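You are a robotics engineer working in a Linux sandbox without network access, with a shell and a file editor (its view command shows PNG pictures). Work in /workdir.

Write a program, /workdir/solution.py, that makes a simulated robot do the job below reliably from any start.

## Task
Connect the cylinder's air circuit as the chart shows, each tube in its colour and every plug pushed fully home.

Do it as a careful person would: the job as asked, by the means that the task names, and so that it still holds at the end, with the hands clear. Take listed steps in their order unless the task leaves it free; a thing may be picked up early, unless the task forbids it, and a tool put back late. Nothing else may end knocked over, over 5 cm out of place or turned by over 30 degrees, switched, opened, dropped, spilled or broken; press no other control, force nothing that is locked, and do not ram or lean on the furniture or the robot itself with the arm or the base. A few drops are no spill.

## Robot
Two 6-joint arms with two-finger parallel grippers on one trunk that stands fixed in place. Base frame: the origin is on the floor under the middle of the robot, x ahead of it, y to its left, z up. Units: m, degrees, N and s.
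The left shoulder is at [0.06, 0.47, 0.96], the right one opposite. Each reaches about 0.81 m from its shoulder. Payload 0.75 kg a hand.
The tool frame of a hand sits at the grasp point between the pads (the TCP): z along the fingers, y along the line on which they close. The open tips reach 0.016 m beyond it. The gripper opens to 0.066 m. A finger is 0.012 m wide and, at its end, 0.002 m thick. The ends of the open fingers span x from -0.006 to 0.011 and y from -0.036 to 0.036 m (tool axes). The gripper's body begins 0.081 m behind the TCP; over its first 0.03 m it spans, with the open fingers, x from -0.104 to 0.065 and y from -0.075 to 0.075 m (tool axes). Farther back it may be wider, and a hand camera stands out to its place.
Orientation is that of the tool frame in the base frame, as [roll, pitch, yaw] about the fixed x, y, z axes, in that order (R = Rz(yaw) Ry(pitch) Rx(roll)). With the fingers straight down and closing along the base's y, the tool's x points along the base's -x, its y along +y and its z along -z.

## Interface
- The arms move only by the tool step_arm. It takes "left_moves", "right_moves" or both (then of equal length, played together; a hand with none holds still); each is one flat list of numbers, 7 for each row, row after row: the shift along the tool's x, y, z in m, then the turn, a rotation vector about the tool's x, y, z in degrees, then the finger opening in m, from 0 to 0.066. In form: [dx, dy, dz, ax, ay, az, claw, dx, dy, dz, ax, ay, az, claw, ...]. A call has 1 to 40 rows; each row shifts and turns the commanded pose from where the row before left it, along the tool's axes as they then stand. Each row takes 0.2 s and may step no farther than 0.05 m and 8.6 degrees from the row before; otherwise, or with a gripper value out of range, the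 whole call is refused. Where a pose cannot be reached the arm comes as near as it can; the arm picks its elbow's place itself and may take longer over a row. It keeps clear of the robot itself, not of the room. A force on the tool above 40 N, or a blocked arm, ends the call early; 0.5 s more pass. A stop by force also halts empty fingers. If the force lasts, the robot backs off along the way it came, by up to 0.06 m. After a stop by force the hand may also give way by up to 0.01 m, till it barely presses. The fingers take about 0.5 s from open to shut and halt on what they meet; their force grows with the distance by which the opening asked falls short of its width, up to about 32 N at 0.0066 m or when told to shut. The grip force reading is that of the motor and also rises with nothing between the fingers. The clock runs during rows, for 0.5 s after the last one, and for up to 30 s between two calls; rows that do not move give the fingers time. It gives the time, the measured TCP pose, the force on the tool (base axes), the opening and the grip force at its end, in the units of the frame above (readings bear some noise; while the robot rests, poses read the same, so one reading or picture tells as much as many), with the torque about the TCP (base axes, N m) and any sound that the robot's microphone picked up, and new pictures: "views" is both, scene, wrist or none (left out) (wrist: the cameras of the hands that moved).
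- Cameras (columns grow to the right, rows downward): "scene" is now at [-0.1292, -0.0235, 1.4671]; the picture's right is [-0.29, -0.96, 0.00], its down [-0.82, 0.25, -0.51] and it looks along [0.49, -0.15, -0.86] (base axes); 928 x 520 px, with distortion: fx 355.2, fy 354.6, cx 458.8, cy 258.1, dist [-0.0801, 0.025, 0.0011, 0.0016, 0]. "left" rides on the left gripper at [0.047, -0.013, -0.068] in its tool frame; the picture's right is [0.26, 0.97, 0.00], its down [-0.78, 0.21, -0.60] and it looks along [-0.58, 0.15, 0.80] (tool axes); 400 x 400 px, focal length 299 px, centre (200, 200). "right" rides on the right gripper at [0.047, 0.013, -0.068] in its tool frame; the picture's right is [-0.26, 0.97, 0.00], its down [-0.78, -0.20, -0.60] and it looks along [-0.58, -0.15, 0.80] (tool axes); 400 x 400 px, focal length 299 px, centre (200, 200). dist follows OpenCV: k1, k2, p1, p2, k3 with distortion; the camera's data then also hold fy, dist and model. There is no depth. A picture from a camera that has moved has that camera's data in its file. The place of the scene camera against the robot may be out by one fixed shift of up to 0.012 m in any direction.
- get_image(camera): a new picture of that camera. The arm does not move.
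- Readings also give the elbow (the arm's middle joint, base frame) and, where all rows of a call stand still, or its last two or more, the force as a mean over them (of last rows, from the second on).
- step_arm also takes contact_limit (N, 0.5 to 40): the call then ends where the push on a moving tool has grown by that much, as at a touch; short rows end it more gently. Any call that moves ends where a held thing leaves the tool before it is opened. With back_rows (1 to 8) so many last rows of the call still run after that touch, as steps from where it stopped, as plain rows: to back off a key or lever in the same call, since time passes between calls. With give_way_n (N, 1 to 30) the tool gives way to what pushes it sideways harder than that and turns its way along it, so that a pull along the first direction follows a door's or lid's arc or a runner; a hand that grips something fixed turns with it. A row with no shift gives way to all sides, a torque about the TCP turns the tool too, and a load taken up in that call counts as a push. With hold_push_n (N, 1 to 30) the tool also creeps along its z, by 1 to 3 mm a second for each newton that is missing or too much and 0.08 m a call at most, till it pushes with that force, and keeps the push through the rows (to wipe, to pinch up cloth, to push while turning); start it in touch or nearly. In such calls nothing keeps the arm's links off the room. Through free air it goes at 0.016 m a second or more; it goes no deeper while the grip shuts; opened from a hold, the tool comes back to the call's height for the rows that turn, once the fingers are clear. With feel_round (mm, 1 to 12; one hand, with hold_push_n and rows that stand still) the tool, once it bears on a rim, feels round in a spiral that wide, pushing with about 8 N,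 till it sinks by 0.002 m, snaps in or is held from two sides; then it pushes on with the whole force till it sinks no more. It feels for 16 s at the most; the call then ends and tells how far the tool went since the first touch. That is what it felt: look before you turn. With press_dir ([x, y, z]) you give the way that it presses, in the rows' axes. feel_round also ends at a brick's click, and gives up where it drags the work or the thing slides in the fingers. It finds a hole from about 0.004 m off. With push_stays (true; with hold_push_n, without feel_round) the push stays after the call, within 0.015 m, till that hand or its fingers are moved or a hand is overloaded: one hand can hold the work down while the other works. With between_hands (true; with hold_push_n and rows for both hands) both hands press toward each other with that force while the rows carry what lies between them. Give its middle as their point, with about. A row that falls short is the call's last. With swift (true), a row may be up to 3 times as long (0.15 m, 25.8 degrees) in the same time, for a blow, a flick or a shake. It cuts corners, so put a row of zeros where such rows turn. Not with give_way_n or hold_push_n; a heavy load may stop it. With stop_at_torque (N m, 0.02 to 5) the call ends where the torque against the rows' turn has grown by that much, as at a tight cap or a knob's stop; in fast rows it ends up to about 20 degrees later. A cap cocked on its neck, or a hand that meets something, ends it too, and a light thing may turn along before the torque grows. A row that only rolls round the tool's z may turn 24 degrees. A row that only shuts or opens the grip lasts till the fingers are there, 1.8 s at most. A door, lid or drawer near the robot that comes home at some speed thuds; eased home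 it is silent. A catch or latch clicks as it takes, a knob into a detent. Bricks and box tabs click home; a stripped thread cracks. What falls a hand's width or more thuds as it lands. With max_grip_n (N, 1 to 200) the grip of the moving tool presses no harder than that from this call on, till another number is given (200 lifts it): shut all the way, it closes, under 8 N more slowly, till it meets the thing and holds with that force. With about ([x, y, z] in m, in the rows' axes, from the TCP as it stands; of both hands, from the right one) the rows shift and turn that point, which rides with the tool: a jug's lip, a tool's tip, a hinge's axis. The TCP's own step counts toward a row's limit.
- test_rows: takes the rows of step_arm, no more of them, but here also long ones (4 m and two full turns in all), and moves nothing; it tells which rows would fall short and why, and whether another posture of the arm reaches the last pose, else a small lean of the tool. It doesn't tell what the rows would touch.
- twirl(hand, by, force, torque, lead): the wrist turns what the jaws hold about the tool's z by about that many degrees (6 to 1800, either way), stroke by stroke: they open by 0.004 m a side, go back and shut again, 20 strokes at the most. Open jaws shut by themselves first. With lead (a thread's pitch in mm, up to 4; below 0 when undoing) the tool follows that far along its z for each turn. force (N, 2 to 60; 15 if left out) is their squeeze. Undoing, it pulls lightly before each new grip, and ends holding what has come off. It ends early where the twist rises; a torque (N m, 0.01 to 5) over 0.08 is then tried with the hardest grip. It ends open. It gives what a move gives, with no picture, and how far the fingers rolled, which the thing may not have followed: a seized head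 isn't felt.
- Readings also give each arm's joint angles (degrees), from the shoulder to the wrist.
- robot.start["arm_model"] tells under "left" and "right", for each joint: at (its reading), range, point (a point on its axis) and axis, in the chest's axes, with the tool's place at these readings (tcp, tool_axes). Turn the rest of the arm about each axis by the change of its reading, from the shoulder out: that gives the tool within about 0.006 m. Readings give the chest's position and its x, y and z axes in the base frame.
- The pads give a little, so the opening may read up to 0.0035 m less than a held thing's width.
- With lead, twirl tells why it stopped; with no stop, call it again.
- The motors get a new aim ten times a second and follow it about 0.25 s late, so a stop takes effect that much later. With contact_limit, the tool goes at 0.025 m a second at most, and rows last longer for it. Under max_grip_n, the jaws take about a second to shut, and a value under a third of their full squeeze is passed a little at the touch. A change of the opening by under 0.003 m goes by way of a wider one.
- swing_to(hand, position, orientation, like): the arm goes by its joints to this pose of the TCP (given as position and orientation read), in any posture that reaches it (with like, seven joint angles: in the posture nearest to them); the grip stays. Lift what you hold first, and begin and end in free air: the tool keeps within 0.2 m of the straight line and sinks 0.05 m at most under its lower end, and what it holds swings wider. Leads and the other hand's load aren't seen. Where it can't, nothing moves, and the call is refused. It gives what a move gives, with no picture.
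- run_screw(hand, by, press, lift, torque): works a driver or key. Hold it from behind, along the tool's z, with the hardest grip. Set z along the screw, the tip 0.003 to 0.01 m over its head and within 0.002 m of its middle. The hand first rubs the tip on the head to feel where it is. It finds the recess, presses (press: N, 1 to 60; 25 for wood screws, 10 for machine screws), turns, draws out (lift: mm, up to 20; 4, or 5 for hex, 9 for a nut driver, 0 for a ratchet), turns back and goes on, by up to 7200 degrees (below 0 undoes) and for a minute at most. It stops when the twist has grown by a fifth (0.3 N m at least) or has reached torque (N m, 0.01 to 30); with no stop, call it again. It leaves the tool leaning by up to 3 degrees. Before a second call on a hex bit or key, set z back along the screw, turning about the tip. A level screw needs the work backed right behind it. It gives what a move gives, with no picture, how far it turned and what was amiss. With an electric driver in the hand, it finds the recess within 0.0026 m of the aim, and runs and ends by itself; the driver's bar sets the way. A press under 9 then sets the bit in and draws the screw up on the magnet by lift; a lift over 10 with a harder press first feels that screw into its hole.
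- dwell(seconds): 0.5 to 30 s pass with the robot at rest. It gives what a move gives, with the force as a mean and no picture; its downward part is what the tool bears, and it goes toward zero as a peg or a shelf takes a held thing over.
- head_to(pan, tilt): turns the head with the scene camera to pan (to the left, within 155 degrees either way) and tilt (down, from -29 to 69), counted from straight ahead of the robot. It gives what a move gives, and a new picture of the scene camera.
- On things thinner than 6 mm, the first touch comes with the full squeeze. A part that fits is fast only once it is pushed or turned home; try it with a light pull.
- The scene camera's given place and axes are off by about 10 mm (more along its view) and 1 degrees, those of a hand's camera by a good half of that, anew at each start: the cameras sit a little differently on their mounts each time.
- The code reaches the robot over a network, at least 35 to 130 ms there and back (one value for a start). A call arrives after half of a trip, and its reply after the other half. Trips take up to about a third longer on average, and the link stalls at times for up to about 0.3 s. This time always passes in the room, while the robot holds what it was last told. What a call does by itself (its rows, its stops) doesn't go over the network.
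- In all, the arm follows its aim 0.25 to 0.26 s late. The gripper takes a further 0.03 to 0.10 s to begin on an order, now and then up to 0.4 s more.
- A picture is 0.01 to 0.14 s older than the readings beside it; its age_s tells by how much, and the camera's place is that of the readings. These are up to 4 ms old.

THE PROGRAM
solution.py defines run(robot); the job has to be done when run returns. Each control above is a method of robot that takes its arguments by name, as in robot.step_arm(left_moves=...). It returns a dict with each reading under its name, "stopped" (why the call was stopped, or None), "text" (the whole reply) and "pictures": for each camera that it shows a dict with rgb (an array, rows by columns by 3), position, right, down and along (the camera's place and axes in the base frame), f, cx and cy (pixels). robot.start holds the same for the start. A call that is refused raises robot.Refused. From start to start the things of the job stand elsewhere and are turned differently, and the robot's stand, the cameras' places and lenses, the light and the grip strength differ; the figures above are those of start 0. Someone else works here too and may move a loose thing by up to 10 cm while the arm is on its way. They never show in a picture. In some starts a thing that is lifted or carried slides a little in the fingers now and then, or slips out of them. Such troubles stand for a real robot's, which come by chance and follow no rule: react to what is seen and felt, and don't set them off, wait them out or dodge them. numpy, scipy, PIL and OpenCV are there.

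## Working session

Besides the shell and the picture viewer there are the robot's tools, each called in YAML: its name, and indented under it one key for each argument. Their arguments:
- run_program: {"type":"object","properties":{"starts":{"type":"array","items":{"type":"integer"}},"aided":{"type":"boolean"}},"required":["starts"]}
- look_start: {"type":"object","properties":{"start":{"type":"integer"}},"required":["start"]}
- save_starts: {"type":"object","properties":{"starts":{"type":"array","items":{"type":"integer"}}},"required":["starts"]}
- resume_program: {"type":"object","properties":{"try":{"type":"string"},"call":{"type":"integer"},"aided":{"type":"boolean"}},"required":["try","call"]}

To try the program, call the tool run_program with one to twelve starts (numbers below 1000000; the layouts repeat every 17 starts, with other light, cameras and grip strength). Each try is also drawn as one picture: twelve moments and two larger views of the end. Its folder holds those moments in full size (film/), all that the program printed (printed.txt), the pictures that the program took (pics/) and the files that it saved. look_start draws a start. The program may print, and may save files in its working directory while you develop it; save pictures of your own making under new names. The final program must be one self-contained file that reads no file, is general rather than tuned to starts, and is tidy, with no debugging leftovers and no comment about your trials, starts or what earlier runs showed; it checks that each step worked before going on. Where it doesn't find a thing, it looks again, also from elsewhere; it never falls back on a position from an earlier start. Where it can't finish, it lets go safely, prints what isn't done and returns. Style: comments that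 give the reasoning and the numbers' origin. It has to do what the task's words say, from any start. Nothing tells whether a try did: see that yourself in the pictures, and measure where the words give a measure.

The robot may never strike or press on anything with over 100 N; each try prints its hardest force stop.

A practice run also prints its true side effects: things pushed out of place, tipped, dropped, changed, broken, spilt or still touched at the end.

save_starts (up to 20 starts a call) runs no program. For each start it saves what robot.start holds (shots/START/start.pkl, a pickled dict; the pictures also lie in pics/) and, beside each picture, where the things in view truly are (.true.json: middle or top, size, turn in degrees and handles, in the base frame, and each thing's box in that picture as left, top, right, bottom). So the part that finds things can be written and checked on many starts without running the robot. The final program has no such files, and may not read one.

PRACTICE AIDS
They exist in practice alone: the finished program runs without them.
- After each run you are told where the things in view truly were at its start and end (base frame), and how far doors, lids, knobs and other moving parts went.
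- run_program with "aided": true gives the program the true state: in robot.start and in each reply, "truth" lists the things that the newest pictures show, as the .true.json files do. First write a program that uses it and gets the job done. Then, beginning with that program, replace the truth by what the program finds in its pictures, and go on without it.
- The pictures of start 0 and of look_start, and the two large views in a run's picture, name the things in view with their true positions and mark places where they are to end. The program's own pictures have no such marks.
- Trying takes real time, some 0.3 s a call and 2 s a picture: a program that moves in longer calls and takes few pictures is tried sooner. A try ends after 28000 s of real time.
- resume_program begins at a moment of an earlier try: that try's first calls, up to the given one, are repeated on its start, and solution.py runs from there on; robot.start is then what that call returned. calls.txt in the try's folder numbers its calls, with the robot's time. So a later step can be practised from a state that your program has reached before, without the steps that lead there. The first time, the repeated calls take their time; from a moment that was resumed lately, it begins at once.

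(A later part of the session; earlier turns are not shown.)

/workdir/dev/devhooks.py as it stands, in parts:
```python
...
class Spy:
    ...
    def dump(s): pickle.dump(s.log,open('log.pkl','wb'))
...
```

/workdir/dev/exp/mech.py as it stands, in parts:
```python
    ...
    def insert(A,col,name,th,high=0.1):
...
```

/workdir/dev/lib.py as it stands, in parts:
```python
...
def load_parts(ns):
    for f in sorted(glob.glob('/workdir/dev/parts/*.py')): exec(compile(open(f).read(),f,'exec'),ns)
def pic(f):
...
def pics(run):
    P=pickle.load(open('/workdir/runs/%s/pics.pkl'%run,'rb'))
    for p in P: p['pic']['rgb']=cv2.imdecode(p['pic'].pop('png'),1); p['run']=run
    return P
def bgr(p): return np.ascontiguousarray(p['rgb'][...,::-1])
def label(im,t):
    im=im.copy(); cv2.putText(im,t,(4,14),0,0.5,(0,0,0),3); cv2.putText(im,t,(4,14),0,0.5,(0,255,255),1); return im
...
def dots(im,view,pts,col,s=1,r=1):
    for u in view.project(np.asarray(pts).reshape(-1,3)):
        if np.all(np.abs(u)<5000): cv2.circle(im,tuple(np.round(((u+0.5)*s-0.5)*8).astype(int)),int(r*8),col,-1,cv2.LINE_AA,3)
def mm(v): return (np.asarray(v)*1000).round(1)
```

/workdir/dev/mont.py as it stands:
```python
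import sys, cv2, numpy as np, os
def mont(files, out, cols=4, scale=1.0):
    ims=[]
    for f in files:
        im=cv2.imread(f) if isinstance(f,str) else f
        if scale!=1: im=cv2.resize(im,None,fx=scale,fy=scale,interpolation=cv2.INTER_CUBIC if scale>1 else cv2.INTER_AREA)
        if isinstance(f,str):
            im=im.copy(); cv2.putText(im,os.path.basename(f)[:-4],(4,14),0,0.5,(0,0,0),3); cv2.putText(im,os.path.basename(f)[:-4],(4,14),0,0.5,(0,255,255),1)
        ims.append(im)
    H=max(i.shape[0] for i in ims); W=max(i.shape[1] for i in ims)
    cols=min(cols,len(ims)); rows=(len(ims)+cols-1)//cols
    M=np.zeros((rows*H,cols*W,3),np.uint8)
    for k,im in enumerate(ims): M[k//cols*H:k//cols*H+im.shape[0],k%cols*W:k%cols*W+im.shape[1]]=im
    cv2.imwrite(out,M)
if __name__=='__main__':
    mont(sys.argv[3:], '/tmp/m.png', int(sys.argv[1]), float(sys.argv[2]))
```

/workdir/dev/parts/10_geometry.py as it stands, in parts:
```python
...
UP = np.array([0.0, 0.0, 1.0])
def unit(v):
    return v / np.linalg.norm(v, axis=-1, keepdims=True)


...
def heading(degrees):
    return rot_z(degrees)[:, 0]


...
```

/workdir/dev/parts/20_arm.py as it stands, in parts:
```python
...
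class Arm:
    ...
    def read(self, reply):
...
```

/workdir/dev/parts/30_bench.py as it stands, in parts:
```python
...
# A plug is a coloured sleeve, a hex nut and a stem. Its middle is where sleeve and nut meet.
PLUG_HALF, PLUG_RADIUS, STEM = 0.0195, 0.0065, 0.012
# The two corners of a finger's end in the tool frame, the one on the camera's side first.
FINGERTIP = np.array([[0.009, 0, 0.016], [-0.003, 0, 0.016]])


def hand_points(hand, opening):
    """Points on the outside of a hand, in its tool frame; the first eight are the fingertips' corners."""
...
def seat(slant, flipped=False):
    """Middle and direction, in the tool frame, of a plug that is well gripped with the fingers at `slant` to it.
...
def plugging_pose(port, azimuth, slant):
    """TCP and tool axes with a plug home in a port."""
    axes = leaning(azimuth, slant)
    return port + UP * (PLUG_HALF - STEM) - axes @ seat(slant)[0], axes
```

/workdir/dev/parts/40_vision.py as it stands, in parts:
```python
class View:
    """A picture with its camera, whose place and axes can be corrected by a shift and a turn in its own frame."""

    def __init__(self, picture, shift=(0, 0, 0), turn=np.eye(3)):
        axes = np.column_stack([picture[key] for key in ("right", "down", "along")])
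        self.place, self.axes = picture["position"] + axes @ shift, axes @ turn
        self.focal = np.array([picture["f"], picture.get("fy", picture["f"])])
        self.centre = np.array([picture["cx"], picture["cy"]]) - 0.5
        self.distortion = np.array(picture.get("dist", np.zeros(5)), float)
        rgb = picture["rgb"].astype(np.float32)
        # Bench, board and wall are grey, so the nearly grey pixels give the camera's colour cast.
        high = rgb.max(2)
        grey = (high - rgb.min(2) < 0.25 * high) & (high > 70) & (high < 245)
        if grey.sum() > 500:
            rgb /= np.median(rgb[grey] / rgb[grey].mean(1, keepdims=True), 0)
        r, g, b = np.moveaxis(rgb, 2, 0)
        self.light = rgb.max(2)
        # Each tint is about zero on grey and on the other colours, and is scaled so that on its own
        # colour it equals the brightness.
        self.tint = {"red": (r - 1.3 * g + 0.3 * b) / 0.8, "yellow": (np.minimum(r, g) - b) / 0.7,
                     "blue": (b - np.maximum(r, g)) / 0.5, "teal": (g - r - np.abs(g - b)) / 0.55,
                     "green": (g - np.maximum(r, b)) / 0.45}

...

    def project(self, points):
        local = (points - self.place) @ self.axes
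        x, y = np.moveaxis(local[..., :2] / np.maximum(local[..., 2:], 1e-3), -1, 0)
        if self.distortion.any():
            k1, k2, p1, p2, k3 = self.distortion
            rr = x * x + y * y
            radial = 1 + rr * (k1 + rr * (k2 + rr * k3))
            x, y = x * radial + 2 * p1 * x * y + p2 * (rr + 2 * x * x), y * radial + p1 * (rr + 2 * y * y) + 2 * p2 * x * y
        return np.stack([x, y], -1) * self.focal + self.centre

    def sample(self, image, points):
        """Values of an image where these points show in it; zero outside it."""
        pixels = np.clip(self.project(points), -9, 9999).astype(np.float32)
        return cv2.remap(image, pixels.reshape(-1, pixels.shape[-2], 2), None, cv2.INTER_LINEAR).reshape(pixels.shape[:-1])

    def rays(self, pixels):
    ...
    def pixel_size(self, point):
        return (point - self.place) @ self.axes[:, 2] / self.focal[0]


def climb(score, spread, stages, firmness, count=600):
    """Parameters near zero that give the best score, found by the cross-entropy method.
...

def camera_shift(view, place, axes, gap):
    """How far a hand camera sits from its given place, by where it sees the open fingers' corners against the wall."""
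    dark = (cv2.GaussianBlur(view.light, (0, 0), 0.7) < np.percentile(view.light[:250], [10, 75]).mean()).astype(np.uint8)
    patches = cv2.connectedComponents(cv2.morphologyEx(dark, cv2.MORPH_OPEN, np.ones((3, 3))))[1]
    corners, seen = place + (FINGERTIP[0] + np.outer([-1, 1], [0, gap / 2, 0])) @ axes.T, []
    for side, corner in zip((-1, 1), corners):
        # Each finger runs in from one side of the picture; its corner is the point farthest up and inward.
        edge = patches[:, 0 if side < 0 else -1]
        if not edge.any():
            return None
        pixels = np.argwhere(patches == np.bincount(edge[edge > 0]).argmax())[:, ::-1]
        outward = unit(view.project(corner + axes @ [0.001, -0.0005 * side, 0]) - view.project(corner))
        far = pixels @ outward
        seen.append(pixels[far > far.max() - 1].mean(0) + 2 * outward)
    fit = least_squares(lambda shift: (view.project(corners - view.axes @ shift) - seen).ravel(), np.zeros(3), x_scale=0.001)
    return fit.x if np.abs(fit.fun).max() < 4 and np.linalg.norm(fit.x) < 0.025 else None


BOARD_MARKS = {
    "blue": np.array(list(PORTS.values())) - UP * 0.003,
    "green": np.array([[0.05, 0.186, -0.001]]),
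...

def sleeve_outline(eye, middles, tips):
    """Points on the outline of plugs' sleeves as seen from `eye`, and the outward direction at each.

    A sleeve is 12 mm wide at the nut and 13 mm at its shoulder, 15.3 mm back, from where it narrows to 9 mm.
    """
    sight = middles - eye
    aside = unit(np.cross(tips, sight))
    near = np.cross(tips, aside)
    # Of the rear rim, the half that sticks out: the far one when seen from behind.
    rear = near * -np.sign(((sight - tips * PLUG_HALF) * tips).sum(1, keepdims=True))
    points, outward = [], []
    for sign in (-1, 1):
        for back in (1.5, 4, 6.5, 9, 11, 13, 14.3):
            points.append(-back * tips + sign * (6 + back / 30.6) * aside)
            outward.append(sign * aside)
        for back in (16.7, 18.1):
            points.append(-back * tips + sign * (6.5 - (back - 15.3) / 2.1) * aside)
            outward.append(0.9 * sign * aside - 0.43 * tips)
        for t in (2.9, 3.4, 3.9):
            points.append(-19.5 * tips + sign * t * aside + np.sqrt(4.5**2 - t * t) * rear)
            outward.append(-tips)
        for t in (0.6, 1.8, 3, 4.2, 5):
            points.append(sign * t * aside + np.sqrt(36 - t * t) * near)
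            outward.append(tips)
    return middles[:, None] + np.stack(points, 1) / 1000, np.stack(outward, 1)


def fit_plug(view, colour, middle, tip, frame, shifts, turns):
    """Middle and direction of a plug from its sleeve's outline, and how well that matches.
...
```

View /tmp/m.png

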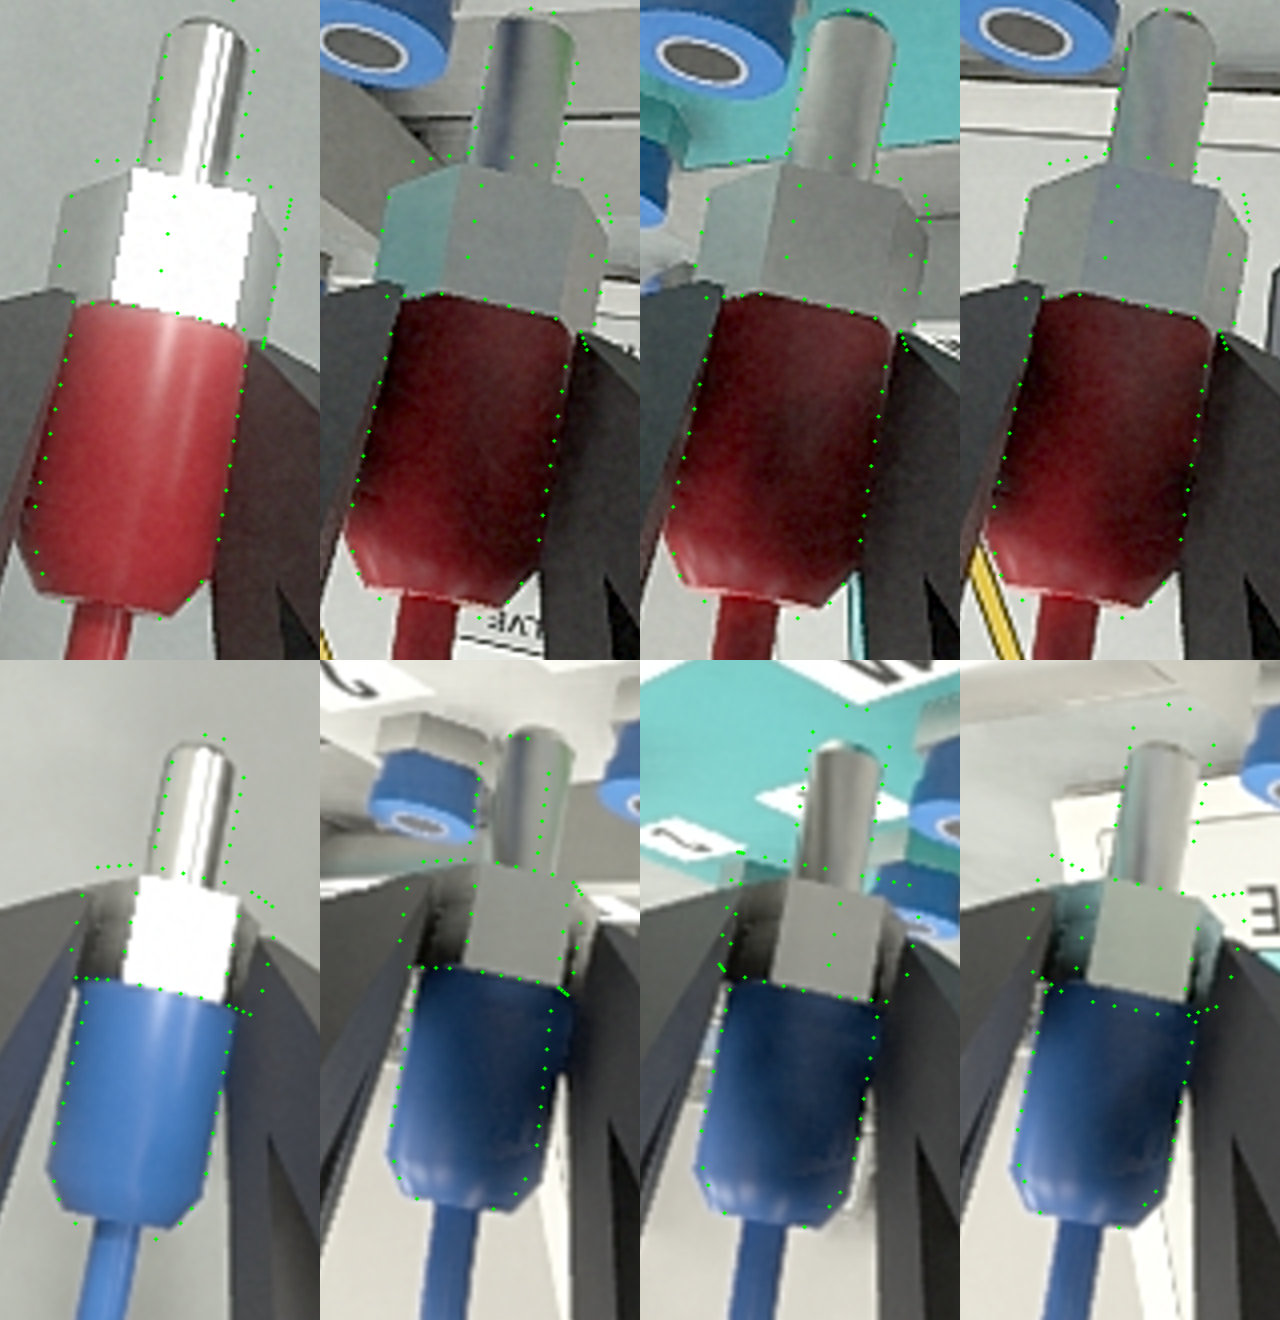

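```bash
cd /workdir/dev; cat > /tmp/edge.py <<'E'
G=dict(r0=5.9,r1=6.4,r2=4.5,L1=15.3,L2=19.3,Rn=7.5,Rf=7.5,Ln=8.,rs=3.,Lt=19.5)
def model(G):
    """rows: radius, along, angle, turns with nut, for both ends"""
    seg=[]
    for sg in (-1,1):
        seg+=[((G['r0'],0,sg*86,0),(G['r1'],-G['L1'],sg*86,0),8),((G['r1'],-G['L1'],sg*86,0),(G['r2'],-G['L2'],sg*86,0),2),
              ((G['r2'],-G['L2'],sg*35,0),(G['r2'],-G['L2'],sg*70,0),1),
              ((G['rs'],G['Ln']+1.5,sg*88,0),(G['rs'],G['Lt']-0.6,sg*88,0),6),
              ((G['rs']-0.5,G['Lt'],0,0),(G['rs']-0.5,G['Lt'],sg*45,0),2)]
    for a in (-90,-30,30):
        for r,s in ((G['Rn'],0),(G['Rf'],G['Ln'])): seg.append(((r,s,a,1),(r,s,a+60,1),4))
    for a in (-90,-30,30,90): seg.append(((G['Rn'],0,a,1),(G['Rf'],G['Ln'],a,1),3))
    xyz=lambda r,s,a,k: np.array([r*np.cos(np.radians(a)),r*np.sin(np.radians(a)),s])/1000
    P=np.concatenate([xyz(*a)+np.outer((np.arange(n)+1)/(n+1),xyz(*b)-xyz(*a)) for a,b,n in seg])
    T=np.concatenate([np.tile(unit(xyz(*b)-xyz(*a)),(n,1)) for a,b,n in seg]); K=np.concatenate([[a[3]]*n for a,b,n in seg])
    return P,T,K
def edges(eye,middles,tips,rolls,M):
    P,T,K=M; aside=unit(np.cross(tips,middles-eye)); near=np.cross(tips,aside)
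    c,s=np.cos(rolls)[:,None],np.sin(rolls)[:,None]
    F0=np.stack([near,aside,tips],1); F1=np.stack([c*near+s*aside,c*aside-s*near,tips],1)
    return middles[:,None]+np.concatenate([P[K==0]@F0,P[K==1]@F1],1),np.concatenate([T[K==0]@F0,T[K==1]@F1],1)
def grads(p,blur):
    im=cv2.GaussianBlur(np.sqrt(p['rgb'].astype(np.float32)+8),(0,0),blur)
    gx,gy=[cv2.Sobel(im,-1,*d,ksize=3)/8*blur for d in((1,0),(0,1))]
    J=np.dstack([(gx*gx).sum(2),(gx*gy).sum(2),(gy*gy).sum(2)]); g=np.sqrt(J[...,0]+J[...,2])+1e-6
    g2=g/(g+0.15)
    # ridge of the gradient, times its doubled direction
    ridge=np.clip(g/(cv2.dilate(g,np.ones((3,3)))+0.02),0,1)**2*g2
    return np.dstack([J[...,0]-J[...,2],2*J[...,1]])/(g*g)[...,None]*ridge[...,None]
def escore(v,O,middles,tips,rolls,M):
    P,T=edges(v.place,middles,tips,rolls,M); u=v.project(P); t=unit(v.project(P+T*1e-4)-u)
    o=cv2.remap(O,u.astype(np.float32),None,cv2.INTER_LINEAR)
    return np.maximum(o[...,0]*(t[...,1]**2-t[...,0]**2)-o[...,1]*2*t[...,0]*t[...,1],0)**1.0
def fullfit(v,Os,m,t,M,stages=[1.6]*5+[1.0]*6+[0.7]*12,sp=(0.0005,0.003,0.0005,7,1.5,12)):
    aside=unit(np.cross(t,m-v.place)); ray=unit(m-v.place); near=np.cross(t,aside); F=np.array([aside,ray,t])
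    def poses(x):
        return m+x[:,:3]@F,unit(t+x[:,3:4]*near+x[:,4:5]*aside),x[:,5]
    b=climb(lambda x,s: escore(v,Os[s],*poses(x),M).mean(1),np.r_[sp[:3],np.radians(sp[3:])],stages,0.0005,1200)
    ms,ts,rs=poses(b[None]); return escore(v,Os[0.7],ms,ts,rs,M).mean(),ms[0],ts[0],rs[0]
E
cat > /tmp/t3.py <<'E'
import sys,time; sys.path.insert(0,'/workdir/dev')
from lib import *; load_parts(globals()); exec(open('/tmp/edge.py').read())
ims=[]; M=model(G)
for s,tags in ((0,('held red','port P1 red','port M14 red','port C red')),(15,('held blue','port P1 blue','port M14 blue','port C blue'))):
    P=pics('015_start%d'%s)
    for p in P:
        if p['tag'] not in tags: continue
        v=View(p['pic']); col=p['tag'].split()[-1]
        m,t=seat(54); m=p['place']+p['axes']@m; t=p['axes']@t
        m2,t2,q=fit_plug(v,col,m,t,p['axes'],(0.005,0.003,0.005),(3,10,3)); t0=time.time()
        q,m,t,roll=fullfit(v,{b:grads(p['pic'],b) for b in(1.6,1.,.7)},m2,t2,M); lt=t@p['axes']
        print('%.2f slant %.1f depth %.1f roll %.0f'%(q,np.degrees(np.arctan2(lt[0],lt[2])),1000*((m+t*0.0195-v.place)@v.axes)[2],np.degrees(roll)),time.time()-t0)
        c=v.project(m2).astype(int)
        im=(255*(bgr(p['pic'])/255.)**0.7).astype(np.uint8); im=cv2.resize(im,None,fx=5,fy=5,interpolation=cv2.INTER_CUBIC)
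        dots(im,v,edges(v.place,m[None],t[None],np.array([roll]),M)[0],(0,255,0),5,2)
        ims.append(im[5*(c[1]-80):5*(c[1]+85),5*(c[0]-40):5*(c[0]+40)])
mont(ims,'/tmp/m.png',4,0.8)
E
python3 /tmp/t3.py
```

```text
0.48 slant 54.0 depth 79.3 roll -8 0.3575918674468994
0.41 slant 54.4 depth 79.7 roll -7 0.3334510326385498
0.40 slant 56.5 depth 78.6 roll -6 0.33602213859558105
0.45 slant 54.2 depth 80.2 roll -7 0.3316071033477783
0.46 slant 52.4 depth 95.0 roll -9 0.31403517723083496
0.38 slant 51.5 depth 97.5 roll -9 0.3230152130126953
0.38 slant 54.9 depth 96.4 roll -7 0.395183801651001
0.45 slant 53.3 depth 98.2 roll -9 0.3305504322052002
```

View /tmp/m.png

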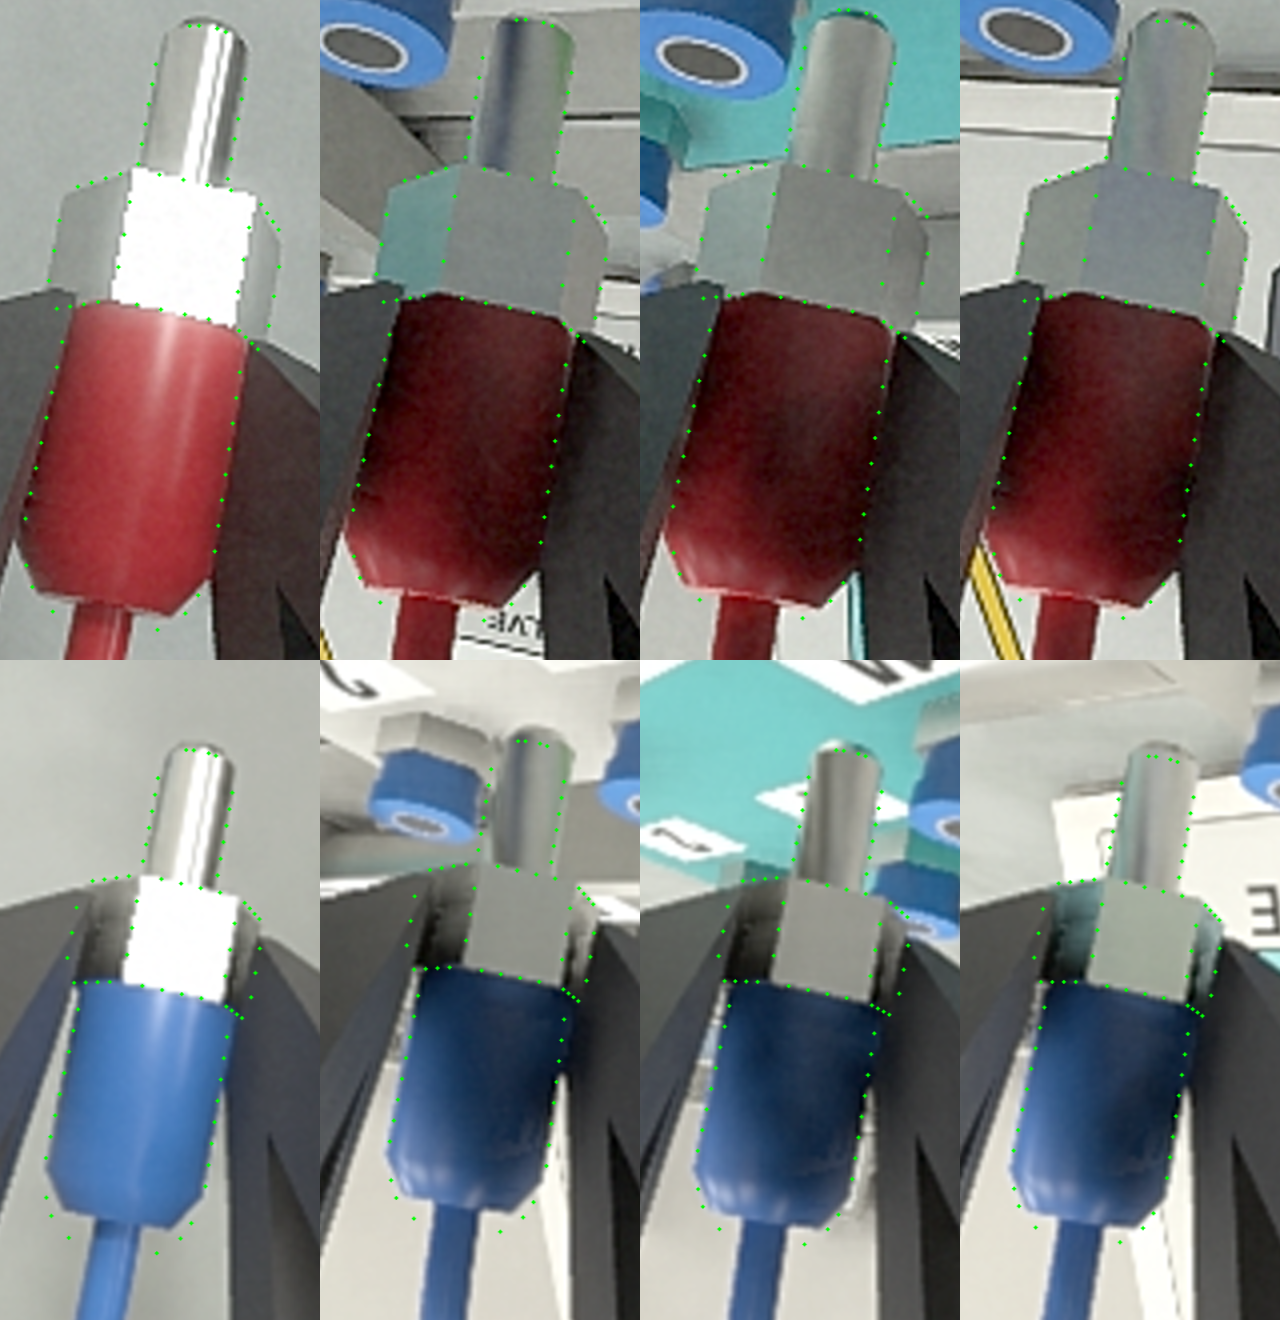

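```bash
cd /workdir/dev; cat > /tmp/t4.py <<'E'
import sys,time; sys.path.insert(0,'/workdir/dev')
from lib import *; load_parts(globals()); exec(open('/tmp/edge.py').read())
from scipy.optimize import minimize
G.update(L1=14.5,L2=18,Lt=20,rs=2.9)
D=[]
for s in (0,1,2,3,6,10,13,15):
    for p in pics('015_start%d'%s):
        w=p['tag'].split()
        if w[0] not in('held','port'): continue
        v=View(p['pic']); col=w[-1]
        m,t=seat(54); m=p['place']+p['axes']@m; t=p['axes']@t
        m2,t2,q=fit_plug(v,col,m,t,p['axes'],(0.005,0.003,0.005),(3,10,3))
        D.append([s,p,v,{b:grads(p['pic'],b) for b in(1.6,1.,.7)},m2,t2])
keys=[k for k in G if k!='Rn']
for it in range(4):
    M=model(G); F=[fullfit(v,Os,m,t,M) for s,p,v,Os,m,t in D]
    print(np.mean([f[0] for f in F]).round(3))
    if it==3: break
    for k in keys:
        ds=np.arange(-0.8,0.81,0.05); sc=[]
        for d in ds:
            M=model({**G,k:G[k]+d}); sc.append(np.mean([escore(D[i][2],D[i][3][0.7],f[1][None],f[2][None],np.array([f[3]]),M).mean() for i,f in enumerate(F)]))
        G[k]+=ds[np.argmax(sc)]
    print({k:round(float(x),2) for k,x in G.items()})
for (s,p,v,img,m0,t0),(q,m,t,roll) in zip(D,F):
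    lt=t@p['axes']; tipd=((m+t*0.02-v.place)@v.axes)[2]
    if p['tag'].startswith('held'): print('\n',s,p['cam'][0],p['tag'].split()[-1][0],end=' ')
    print('| %.4f %2.0f %5.1f %3.0f %.2f'%(p['gap'],np.degrees(np.arctan2(lt[0],lt[2])),tipd*1000,np.degrees(roll),q),end=' ')
E
python3 /tmp/t4.py
```

```text
0.473
{'r0': 6.15, 'r1': 6.35, 'r2': 4.5, 'L1': 14.75, 'L2': 17.85, 'Rn': 7.5, 'Rf': 7.5, 'Ln': 8.0, 'rs': 2.9, 'Lt': 20.0}
0.491
{'r0': 6.25, 'r1': 6.3, 'r2': 4.5, 'L1': 14.85, 'L2': 17.85, 'Rn': 7.5, 'Rf': 7.45, 'Ln': 8.0, 'rs': 2.9, 'Lt': 20.0}
0.494
{'r0': 6.25, 'r1': 6.3, 'r2': 4.5, 'L1': 14.85, 'L2': 17.85, 'Rn': 7.5, 'Rf': 7.45, 'Ln': 8.0, 'rs': 2.9, 'Lt': 20.0}
0.494

 0 l r | 0.0113 52  79.3  -8 0.53 | 0.0113 52  79.3  -7 0.47 | 0.0113 52  79.4  -7 0.43 | 0.0113 51  79.4  -7 0.45 | 0.0113 52  79.6  -7 0.48 
 0 r y | 0.0127 55  81.8  14 0.52 | 0.0124 55  81.5  13 0.47 | 0.0124 58  80.0  13 0.45 | 0.0124 55  81.5  14 0.60 | 0.0124 55  81.7  14 0.54 
 1 l b | 0.0133 54  93.5 -12 0.58 | 0.0133 55  94.1 -12 0.52 | 0.0133 57  93.2 -10 0.47 | 0.0133 57  92.3 -12 0.48 | 0.0133 56  93.9 -11 0.53 
 1 r y | 0.0137 53  97.4  10 0.58 | 0.0137 52  97.8   9 0.49 | 0.0137 51  98.1   8 0.44 | 0.0137 50  98.4   8 0.47 | 0.0137 52  98.6   9 0.44 
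 2 l r | 0.0135 56  88.2 -12 0.50 | 0.0129 56  88.7 -25 0.54 | 0.0129 52  91.1 -24 0.52 | 0.0129 54  89.9 -24 0.47 | 0.0123 55  87.9  26 0.48 
 2 r y | 0.0138 61  82.0   6 0.57 | 0.0138 57  84.1   4 0.53 | 0.0123 60  84.5 -25 0.55 | 0.0123 60  84.5 -25 0.57 | 0.0123 60  84.6 -25 0.61 
 3 l r | 0.0134 57 103.9  -4 0.51 | 0.0134 57 105.1  -6 0.45 | 0.0134 58 105.5  -6 0.49 | 0.0134 57 105.2   1 0.45 | 0.0134 60 102.7  -6 0.50 
 3 r b | 0.0116 54  95.3   5 0.47 | 0.0116 50  97.9   1 0.38 | 0.0116 51  97.6   4 0.40 | 0.0116 53  96.2   4 0.44 | 0.0116 50  97.5   4 0.49 
 6 l r | 0.0116 55 102.2 -10 0.47 | 0.0116 52 104.1  -9 0.37 | 0.0116 53 104.3  -8 0.38 | 0.0116 52 104.2  -9 0.42 | 0.0116 55 102.4 -10 0.41 
 6 r y | 0.0135 57  79.4   7 0.53 | 0.0134 56  81.0   6 0.50 | 0.0134 56  80.8   6 0.50 | 0.0134 58  79.3   5 0.48 | 0.0134 55  81.0   5 0.52 
 10 l r | 0.0135 55  82.4  -7 0.58 | 0.0135 56  83.0  -6 0.51 | 0.0135 57  82.3  -5 0.51 | 0.0135 56  82.4  -6 0.52 | 0.0135 56  82.5  -6 0.53 
 10 r b | 0.0134 57  98.3   3 0.58 | 0.0134 57  98.2   1 0.51 | 0.0114 58 100.5  -4 0.43 | 0.0114 57 101.3  -5 0.50 | 0.0113 57 100.6  -5 0.45 
 13 l r | 0.0134 55  87.1  -8 0.58 | 0.0134 54  88.0  -8 0.56 | 0.0134 54  87.7  -7 0.56 | 0.0134 56  86.7  -8 0.51 | 0.0134 54  87.7  -8 0.56 
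 13 r y | 0.0113 57  96.3   0 0.53 | 0.0114 54  97.8  -1 0.49 | 0.0114 56  96.0   1 0.42 | 0.0114 53  98.1   0 0.51 | 0.0114 54  97.8   0 0.55 
 15 l b | 0.0135 53  96.8  -9 0.55 | 0.0135 52  97.7  -6 0.44 | 0.0135 52  97.4  -9 0.48 | 0.0135 52  97.2  -6 0.46 | 0.0135 52  97.7  -9 0.52 
 15 r y | 0.0117 52  90.7 -17 0.50 | 0.0117 53  89.8 -12 0.46 | 0.0117 53  89.7 -18 0.43 | 0.0117 53  90.0 -19 0.44 | 0.0117 54  89.5 -18 0.43 
```

```bash
cd /workdir/dev; python3 - <<'E'
s=open('parts/40_vision.py').read()
i=s.index('def sleeve_outline')
s=s[:i]+'''def plug_model():
    """Points along a plug's edges, with x toward the eye and z toward the tip, and a point just beyond each.

    The first 28 go round the coloured sleeve, the next 16 lie on the stem, the rest on the hex nut.
    An edge is given by its ends as (radius, degrees round, distance ahead of the middle) and a number of points.
    """
    r, back = PLUG_RADIUS * 1000, -SLEEVE * 1000
    nut, end = (TIP - STEM) * 1000, TIP * 1000
    sleeve = [(r, 86, 0), (r, 86, back + 3), (4.5, 86, back), (2.8, 86, back)]
    sleeve += [(radius, -angle, ahead) for radius, angle, ahead in reversed(sleeve)] + [(r, 0, 0), sleeve[0]]
    edges = list(zip(sleeve, sleeve[1:], (8, 2, 1, 0, 1, 2, 8, 3, 3)))
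    for side in (-1, 1):
        edges += [((2.9, 88 * side, nut + 1.5), (2.9, 88 * side, end - 0.6), 6), ((2.4, 0, end), (2.4, 45 * side, end), 2)]
    edges += [((7.5, a, ahead), (7.5, a + 60, ahead), 4) for a in (-90, -30, 30) for ahead in (0, nut)]
    edges += [((7.5, a, 0), (7.5, a, nut), 3) for a in (-90, -30, 30, 90)]
    pairs = []
    for *ends, count in edges:
        a, b = (heading(angle) * radius + UP * ahead for radius, angle, ahead in ends)
        pairs += [a + np.outer([i, i + 0.1], b - a) / (count + 1) for i in range(1, count + 1)]
    return np.array(pairs) / 1000


PLUG_MODEL = plug_model()


def plug_edges(view, middles, tips, rolls, count=None):
    """Pixels on the edges of plugs in these poses, and the edges' normals there, outward on the sleeve."""
    aside = unit(np.cross(tips, middles - view.place))
    near = np.cross(tips, aside)
    c, s = np.cos(rolls)[:, None], np.sin(rolls)[:, None]
    model = PLUG_MODEL[:count].reshape(-1, 3)
    points = np.concatenate([model[:88] @ np.stack([near, aside, tips], 1),
                             model[88:] @ np.stack([c * near + s * aside, c * aside - s * near, tips], 1)], 1)
    pixels = view.project(middles[:, None] + points)
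    return pixels[:, ::2], unit(pixels[:, 1::2] - pixels[:, ::2])[..., ::-1] * [-1, 1]


def fit_plug(view, colour, middle, tip, shift, turn):
    """Middle and direction of a plug expected within `shift` (m) and `turn` (degrees) of these, and how well it matches.

    The sleeve's colour finds it. Its pitch toward the camera only shows in the nut's edges, so a second fit takes all edges.
    """
    aside = unit(np.cross(tip, middle - view.place))
    frame = np.array([aside, np.cross(aside, tip), tip])
    size = view.pixel_size(middle)

    def poses(trials):
        sight = np.array([aside, unit(middle - view.place), tip])
        return middle + trials[:, :3] @ sight, unit(tip + trials[:, 3:5] @ frame[:2]), trials[:, 5]

    def colour_step(trials, width, image):
        pixels, outward = plug_edges(view, *poses(trials), 28)
        outward *= max(width / size, 1.3)
        return (lookup(image, pixels - outward) - lookup(image, pixels + outward)).mean(1)

    def edge_strength(trials, blur):
        pixels, normals = plug_edges(view, *poses(trials))
        x, y = np.moveaxis(normals, -1, 0)
        return np.maximum((lookup(view.edges(blur), pixels) * np.stack([x * x - y * y, 2 * x * y], -1)).sum(-1), 0).mean(1)

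    share = view.share(colour)
    spread = np.r_[np.broadcast_to(shift, 3), np.radians([turn, 3, 1])]
    best = climb(lambda trials, width: colour_step(trials, width, share), spread, [0.002] * 4 + [0.001] * 8, 0.003)
    middle, tip, _ = (x[0] for x in poses(best[None]))
    best = climb(edge_strength, np.r_[0.0005, 0.004, 0.0005, np.radians([1.5, 7, 15])], [1.6] * 5 + [1.0] * 6 + [0.7] * 12, 0.0005, 1200)[None]
    middles, tips, _ = poses(best)
    return middles[0], tips[0], min(edge_strength(best, 0.7)[0], colour_step(best, 0.001, share)[0])
'''
s=s.replace('''class View:''','''def lookup(image, pixels):
    """Values of an image at these pixels; zero outside it."""
    flat = np.clip(pixels, -9, 9999).astype(np.float32).reshape(-1, pixels.shape[-2], 2)
    return cv2.remap(image, flat, None, cv2.INTER_LINEAR).reshape(pixels.shape[:-1] + image.shape[2:])


class View:''')
s=s.replace('''        """Values of an image where these points show in it; zero outside it."""
        pixels = np.clip(self.project(points), -9, 9999).astype(np.float32)
        return cv2.remap(image, pixels.reshape(-1, pixels.shape[-2], 2), None, cv2.INTER_LINEAR).reshape(pixels.shape[:-1])
''','''        return lookup(image, self.project(points))
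''')
s=s.replace('''        self.light = rgb.max(2)
''','''        self.rgb, self.light, self.edge_maps = rgb, rgb.max(2), {}
''')
s=s.replace('''    def project(self, points):''','''    def edges(self, blur):
        """Crests of the colour gradient, from 0 to 1, as vectors at twice the gradient's angle, so that its sign drops out."""
        if blur not in self.edge_maps:
            # The square root evens out the grain between light and shade.
            image = cv2.GaussianBlur(np.sqrt(self.rgb + 8), (0, 0), blur)
            x, y = (cv2.Sobel(image, -1, *order) * blur / 8 for order in ((1, 0), (0, 1)))
            size = np.sqrt((x * x + y * y).sum(2)) + 1e-6
            crest = (size / (cv2.dilate(size, np.ones((3, 3))) + 0.02)) ** 2 * size / (size + 0.15)
            self.edge_maps[blur] = np.dstack([(x * x - y * y).sum(2), 2 * (x * y).sum(2)]) * (crest / size**2)[..., None]
        return self.edge_maps[blur]

    def project(self, points):''')
open('parts/40_vision.py','w').write(s)
s=open('parts/30_bench.py').read()
s=s.replace('''PLUG_HALF, PLUG_RADIUS, STEM = 0.0195, 0.0065, 0.012''','''SLEEVE, PLUG_RADIUS, TIP, STEM = 0.018, 0.0063, 0.020, 0.012''').replace('(PLUG_HALF - STEM)','(TIP - STEM)')
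open('parts/30_bench.py','w').write(s)
E
cat > /tmp/t5.py <<'E'
import sys,time; sys.path.insert(0,'/workdir/dev')
from lib import *; load_parts(globals())
ims=[]
for s in (0,1,2,3,6,10,13,15):
    P=pics('015_start%d'%s)
    for h in('left','right'):
        sh=[]
        for p in P:
            if p['cam']==h and p['tag'] in('look','hover'):
                x=camera_shift(View(p['pic']),p['place'],p['axes'],p['gap']); sh.append((p['tag'][0],None if x is None else mm(x)))
                if p['tag']=='look' and x is not None:
                    v=View(p['pic'],x); im=bgr(p['pic']); dots(im,v,p['place']+hand_points(h,p['gap'])[:8]@p['axes'].T,(0,0,255),1,1.5); ims.append(label(im,'%d'%s))
        print(s,h,*sh)
mont(ims[::2][:15],'/tmp/m.png',5,0.8)
E
python3 /tmp/t5.py
```

```text
0 left ('l', array([-2.2, -0.2, 15.7])) ('h', None) ('l', array([-2.3, -0.2, 16.1])) ('h', array([-2.1,  0.2, 15.8]))
0 right ('l', array([-1.7,  4.1, 11.8])) ('h', None) ('l', array([-1.9,  4.1, 12.1])) ('h', array([-1.7,  4. , 12. ]))
1 left ('l', None) ('h', array([ 0.8, -1.5, -2. ])) ('l', array([ 0.2, -1.4, -1.8])) ('h', array([ 1.4, -1.6, -1.7]))
1 right ('l', None) ('h', array([ 0.8,  4.9, -4.2])) ('l', array([ 1.2,  5.1, -3.2])) ('h', array([ 1. ,  4.7, -3.3]))
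2 left ('l', None) ('h', None) ('l', array([-3.9, -1. ,  2.5])) ('h', array([-3.6, -1.1,  4.3]))
2 right ('l', array([2.3, 9.9, 6.1])) ('h', None) ('l', array([2.1, 9.8, 7.1])) ('h', None)
3 left ('l', array([  0.4,   2.9, -19.1])) ('h', None) ('l', None) ('h', None)
3 right ('l', array([-4.9, -3.4,  2.7])) ('h', None) ('l', None) ('h', None)
6 left ('l', None) ('h', array([-1.4,  3.6, -6.4])) ('l', None) ('h', None)
6 right ('l', None) ('h', array([ 2.3, -7.5, 10.6])) ('l', array([ 2.8, -7.7, 11.2])) ('h', None)
10 left ('l', None) ('h', array([0.2, 2.5, 7. ])) ('l', array([-0.3,  3.1,  6.5])) ('h', array([0.6, 2.8, 6.3]))
10 right ('l', array([-5.6,  3.6, -6.8])) ('h', None) ('l', None) ('h', None)
13 left ('l', None) ('h', None) ('l', None) ('h', array([-2.4, -2.9,  2.8]))
13 right ('l', None) ('h', None) ('l', array([ 4.2,  2.8, -5.9])) ('h', None)
15 left ('l', None) ('h', array([ 2.6,  2.4, -2.9])) ('l', None) ('h', array([ 3.1,  2.3, -2.4]))
15 right ('l', None) ('h', array([-1.5,  7.4, 11.5])) ('l', array([-1.1,  7.5,  9.9])) ('h', array([-1.6,  7.3, 11.5]))
```

View /tmp/m.png

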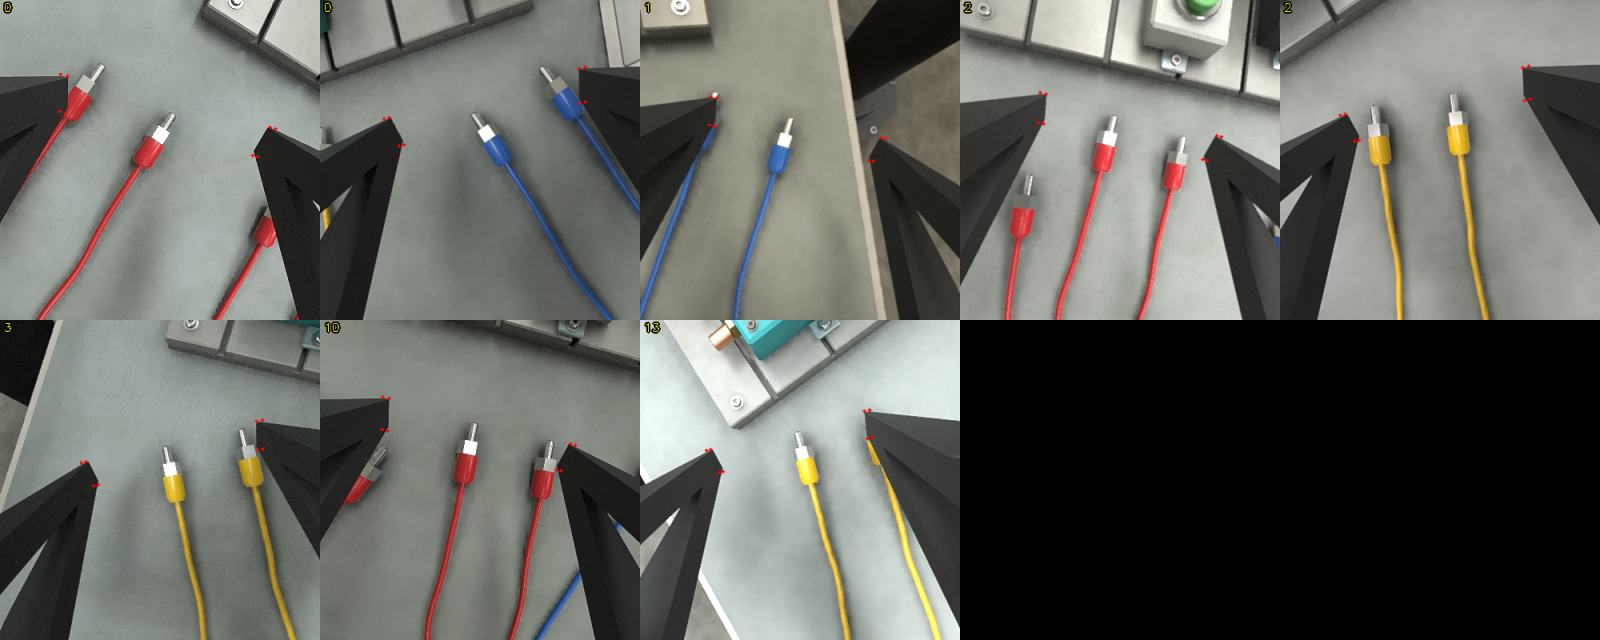

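```bash
cd /workdir/dev; python3 - <<'E'
s=open('parts/40_vision.py').read()
i=s.index('def camera_shift'); j=s.index('BOARD_MARKS = {')
s=s[:i]+'''def camera_shift(view, place, axes, gap):
    """How far a hand camera sits from its given place, by the outline of the open black fingers, and how well that matches."""
    front, rear = FINGERTIP + [0, gap / 2, 0]
    outline = [front + [0, 0.002, 0] + FINGER_FLARE[0] * 0.15, front + [0, 0.002, 0], front, rear, rear + FINGER_FLARE[1] * [0.15, 0, 0.15]]
    pairs = np.array([a + np.outer([i, i + 0.1], b - a) / (count + 1)
                      for a, b, count in zip(outline, outline[1:], (6, 1, 6, 4)) for i in range(1, count + 1)])
    points = place + np.r_[pairs, pairs[:, ::-1] * [1, -1, 1]].reshape(-1, 3) @ axes.T
    light = np.sqrt(np.minimum(cv2.GaussianBlur(view.light, (0, 0), 0.6), 110) / 110)

    def score(trials, width):
        pixels = view.project(points - (trials @ view.axes.T)[:, None])
        outward = unit(pixels[:, 1::2] - pixels[:, ::2])[..., ::-1] * [-1, 1]
        return np.mean([lookup(light, pixels[:, ::2] + outward * w) - lookup(light, pixels[:, ::2] - outward * w)
                        for w in (width / 2, width)], (0, 2))

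    shift = climb(score, np.array([0.005, 0.005, 0.012]), [16] * 3 + [8] * 4 + [4] * 4 + [1.5] * 8, 0.002, 2400)
    return shift, score(shift[None], 1.5)[0]


'''+s[j:]
open('parts/40_vision.py','w').write(s)
s=open('parts/30_bench.py').read()
s=s.replace('''FINGERTIP = np.array([[0.009, 0, 0.016], [-0.003, 0, 0.016]])
''','''FINGERTIP = np.array([[0.009, 0, 0.016], [-0.003, 0, 0.016]])
# From each corner the finger's outer edge runs back to its root.
FINGER_FLARE = np.array([[0.022, 0.028, -0.074], [-0.026, 0.028, -0.074]])
''')
open('parts/30_bench.py','w').write(s)
E
cat > /tmp/t5.py <<'E'
import sys,time; sys.path.insert(0,'/workdir/dev')
from lib import *; load_parts(globals())
ims=[]; SH={}
for s in (0,1,2,3,6,10,13,15):
    P=pics('015_start%d'%s)
    for h in('left','right'):
        sh=[]; best=0
        for p in P:
            if p['cam']==h and p['tag'] in('park','look','survey'):
                x,q=camera_shift(View(p['pic']),p['place'],p['axes'],p['gap']); sh.append('%s %s %.2f'%(p['tag'][0],mm(x),q))
                if q>best: best=q; SH[s,h]=x
                if p['tag']!='look':
                    v=View(p['pic'],x); im=bgr(p['pic']); dots(im,v,p['place']+hand_points(h,p['gap'])[:16]@p['axes'].T,(0,0,255),1,1.5); ims.append(label(im,'%d'%s))
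        print(s,h[0],*sh)
pickle.dump(SH,open('/tmp/sh.pkl','wb'))
mont(ims[:15],'/tmp/m.png',5,0.8)
E
python3 /tmp/t5.py
```

```text
0 l p [ 0.2 -1.2 13.4] 0.20 l [-1.9 -0.6 14.4] 0.17 l [-1.9 -0.6 14.8] 0.19 s [-2.3 -0.9 14.5] 0.20
0 r p [-1.2 -0.3 15.2] 0.22 l [-2.1  3.6 10.9] 0.17 l [-2.2  3.7 10.8] 0.19 s [-1.9  3.3 10.4] 0.20
1 l p [ 1.2 -3.4 -0. ] 0.17 l [ 0.9 -2.6 -2.5] 0.17 l [ 0.7 -1.8 -3.1] 0.15 s [ 2.3 -1.9 -2.3] 0.17
1 r p [ 0.3 -0.5 -0.9] 0.24 l [ 0.5  4.6 -5.3] 0.19 l [ 0.8  4.6 -4.6] 0.24 s [ 0.   2.4 -5.1] 0.21
2 l p [-3.6 -3.1  2.8] 0.16 l [-3.7 -1.7  1.5] 0.15 l [-3.5 -1.9  1.5] 0.14 s [-2.5 -2.6  0.9] 0.15
2 r p [3.1 4.9 6.4] 0.14 l [2.  9.2 5.3] 0.17 l [1.6 9.4 5.7] 0.15 s [0.6 9.3 5.9] 0.18
3 l p [  1.9   2.7 -20.1] 0.19 l [  0.9   2.2 -21.1] 0.19 l [  0.8   1.8 -20.9] 0.18 s [  1.8   0.8 -20.8] 0.20
3 r p [ -4.3 -10.1   4.6] 0.25 l [-5.4 -3.9  0.6] 0.22 l [-5.4 -3.6  0.5] 0.21 s [-5.8 -5.6  0.4] 0.22
6 l p [-2.1  3.5 -6.3] 0.18 l [-0.8  3.3 -7.8] 0.16 l [-1.   3.4 -7.4] 0.18 s [-0.9  3.8 -7.4] 0.18
6 r p [  3.7 -11.7  14.6] 0.19 l [ 2.1 -8.2  9.8] 0.21 l [ 2.4 -8.3  9.8] 0.19 s [ 1.9 -8.6  9.5] 0.20
10 l p [0.3 1.  8.3] 0.21 l [-0.   2.4  5.7] 0.19 l [0.1 2.6 5.4] 0.21 s [1.4 1.1 5.7] 0.21
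10 r p [-5.7 -0.5 -3.3] 0.21 l [-6.4  3.  -8.1] 0.21 l [-6.   3.  -8.1] 0.19 s [-6.9  2.2 -8.6] 0.21
13 l p [-2.1 -4.9  3.3] 0.18 l [-2.4 -4.   1.6] 0.14 l [-2.  -4.2  2.1] 0.16 s [-1.6 -3.9  2.3] 0.17
13 r p [ 3.5 -0.9 -3.6] 0.18 l [ 3.5  1.6 -7.4] 0.13 l [ 3.7  2.1 -7.2] 0.11 s [ 3.6  0.3 -7.9] 0.14
15 l p [ 3.1 -0.3 -1.5] 0.18 l [ 3.1  1.8 -3.8] 0.14 l [ 3.3  1.9 -3.6] 0.17 s [ 4.1  0.6 -3.5] 0.18
15 r p [-1.   3.2 12. ] 0.17 l [-1.8  7.1  9.1] 0.15 l [-1.6  7.2  8.6] 0.17 s [-2.9  5.7  8.6] 0.20
```

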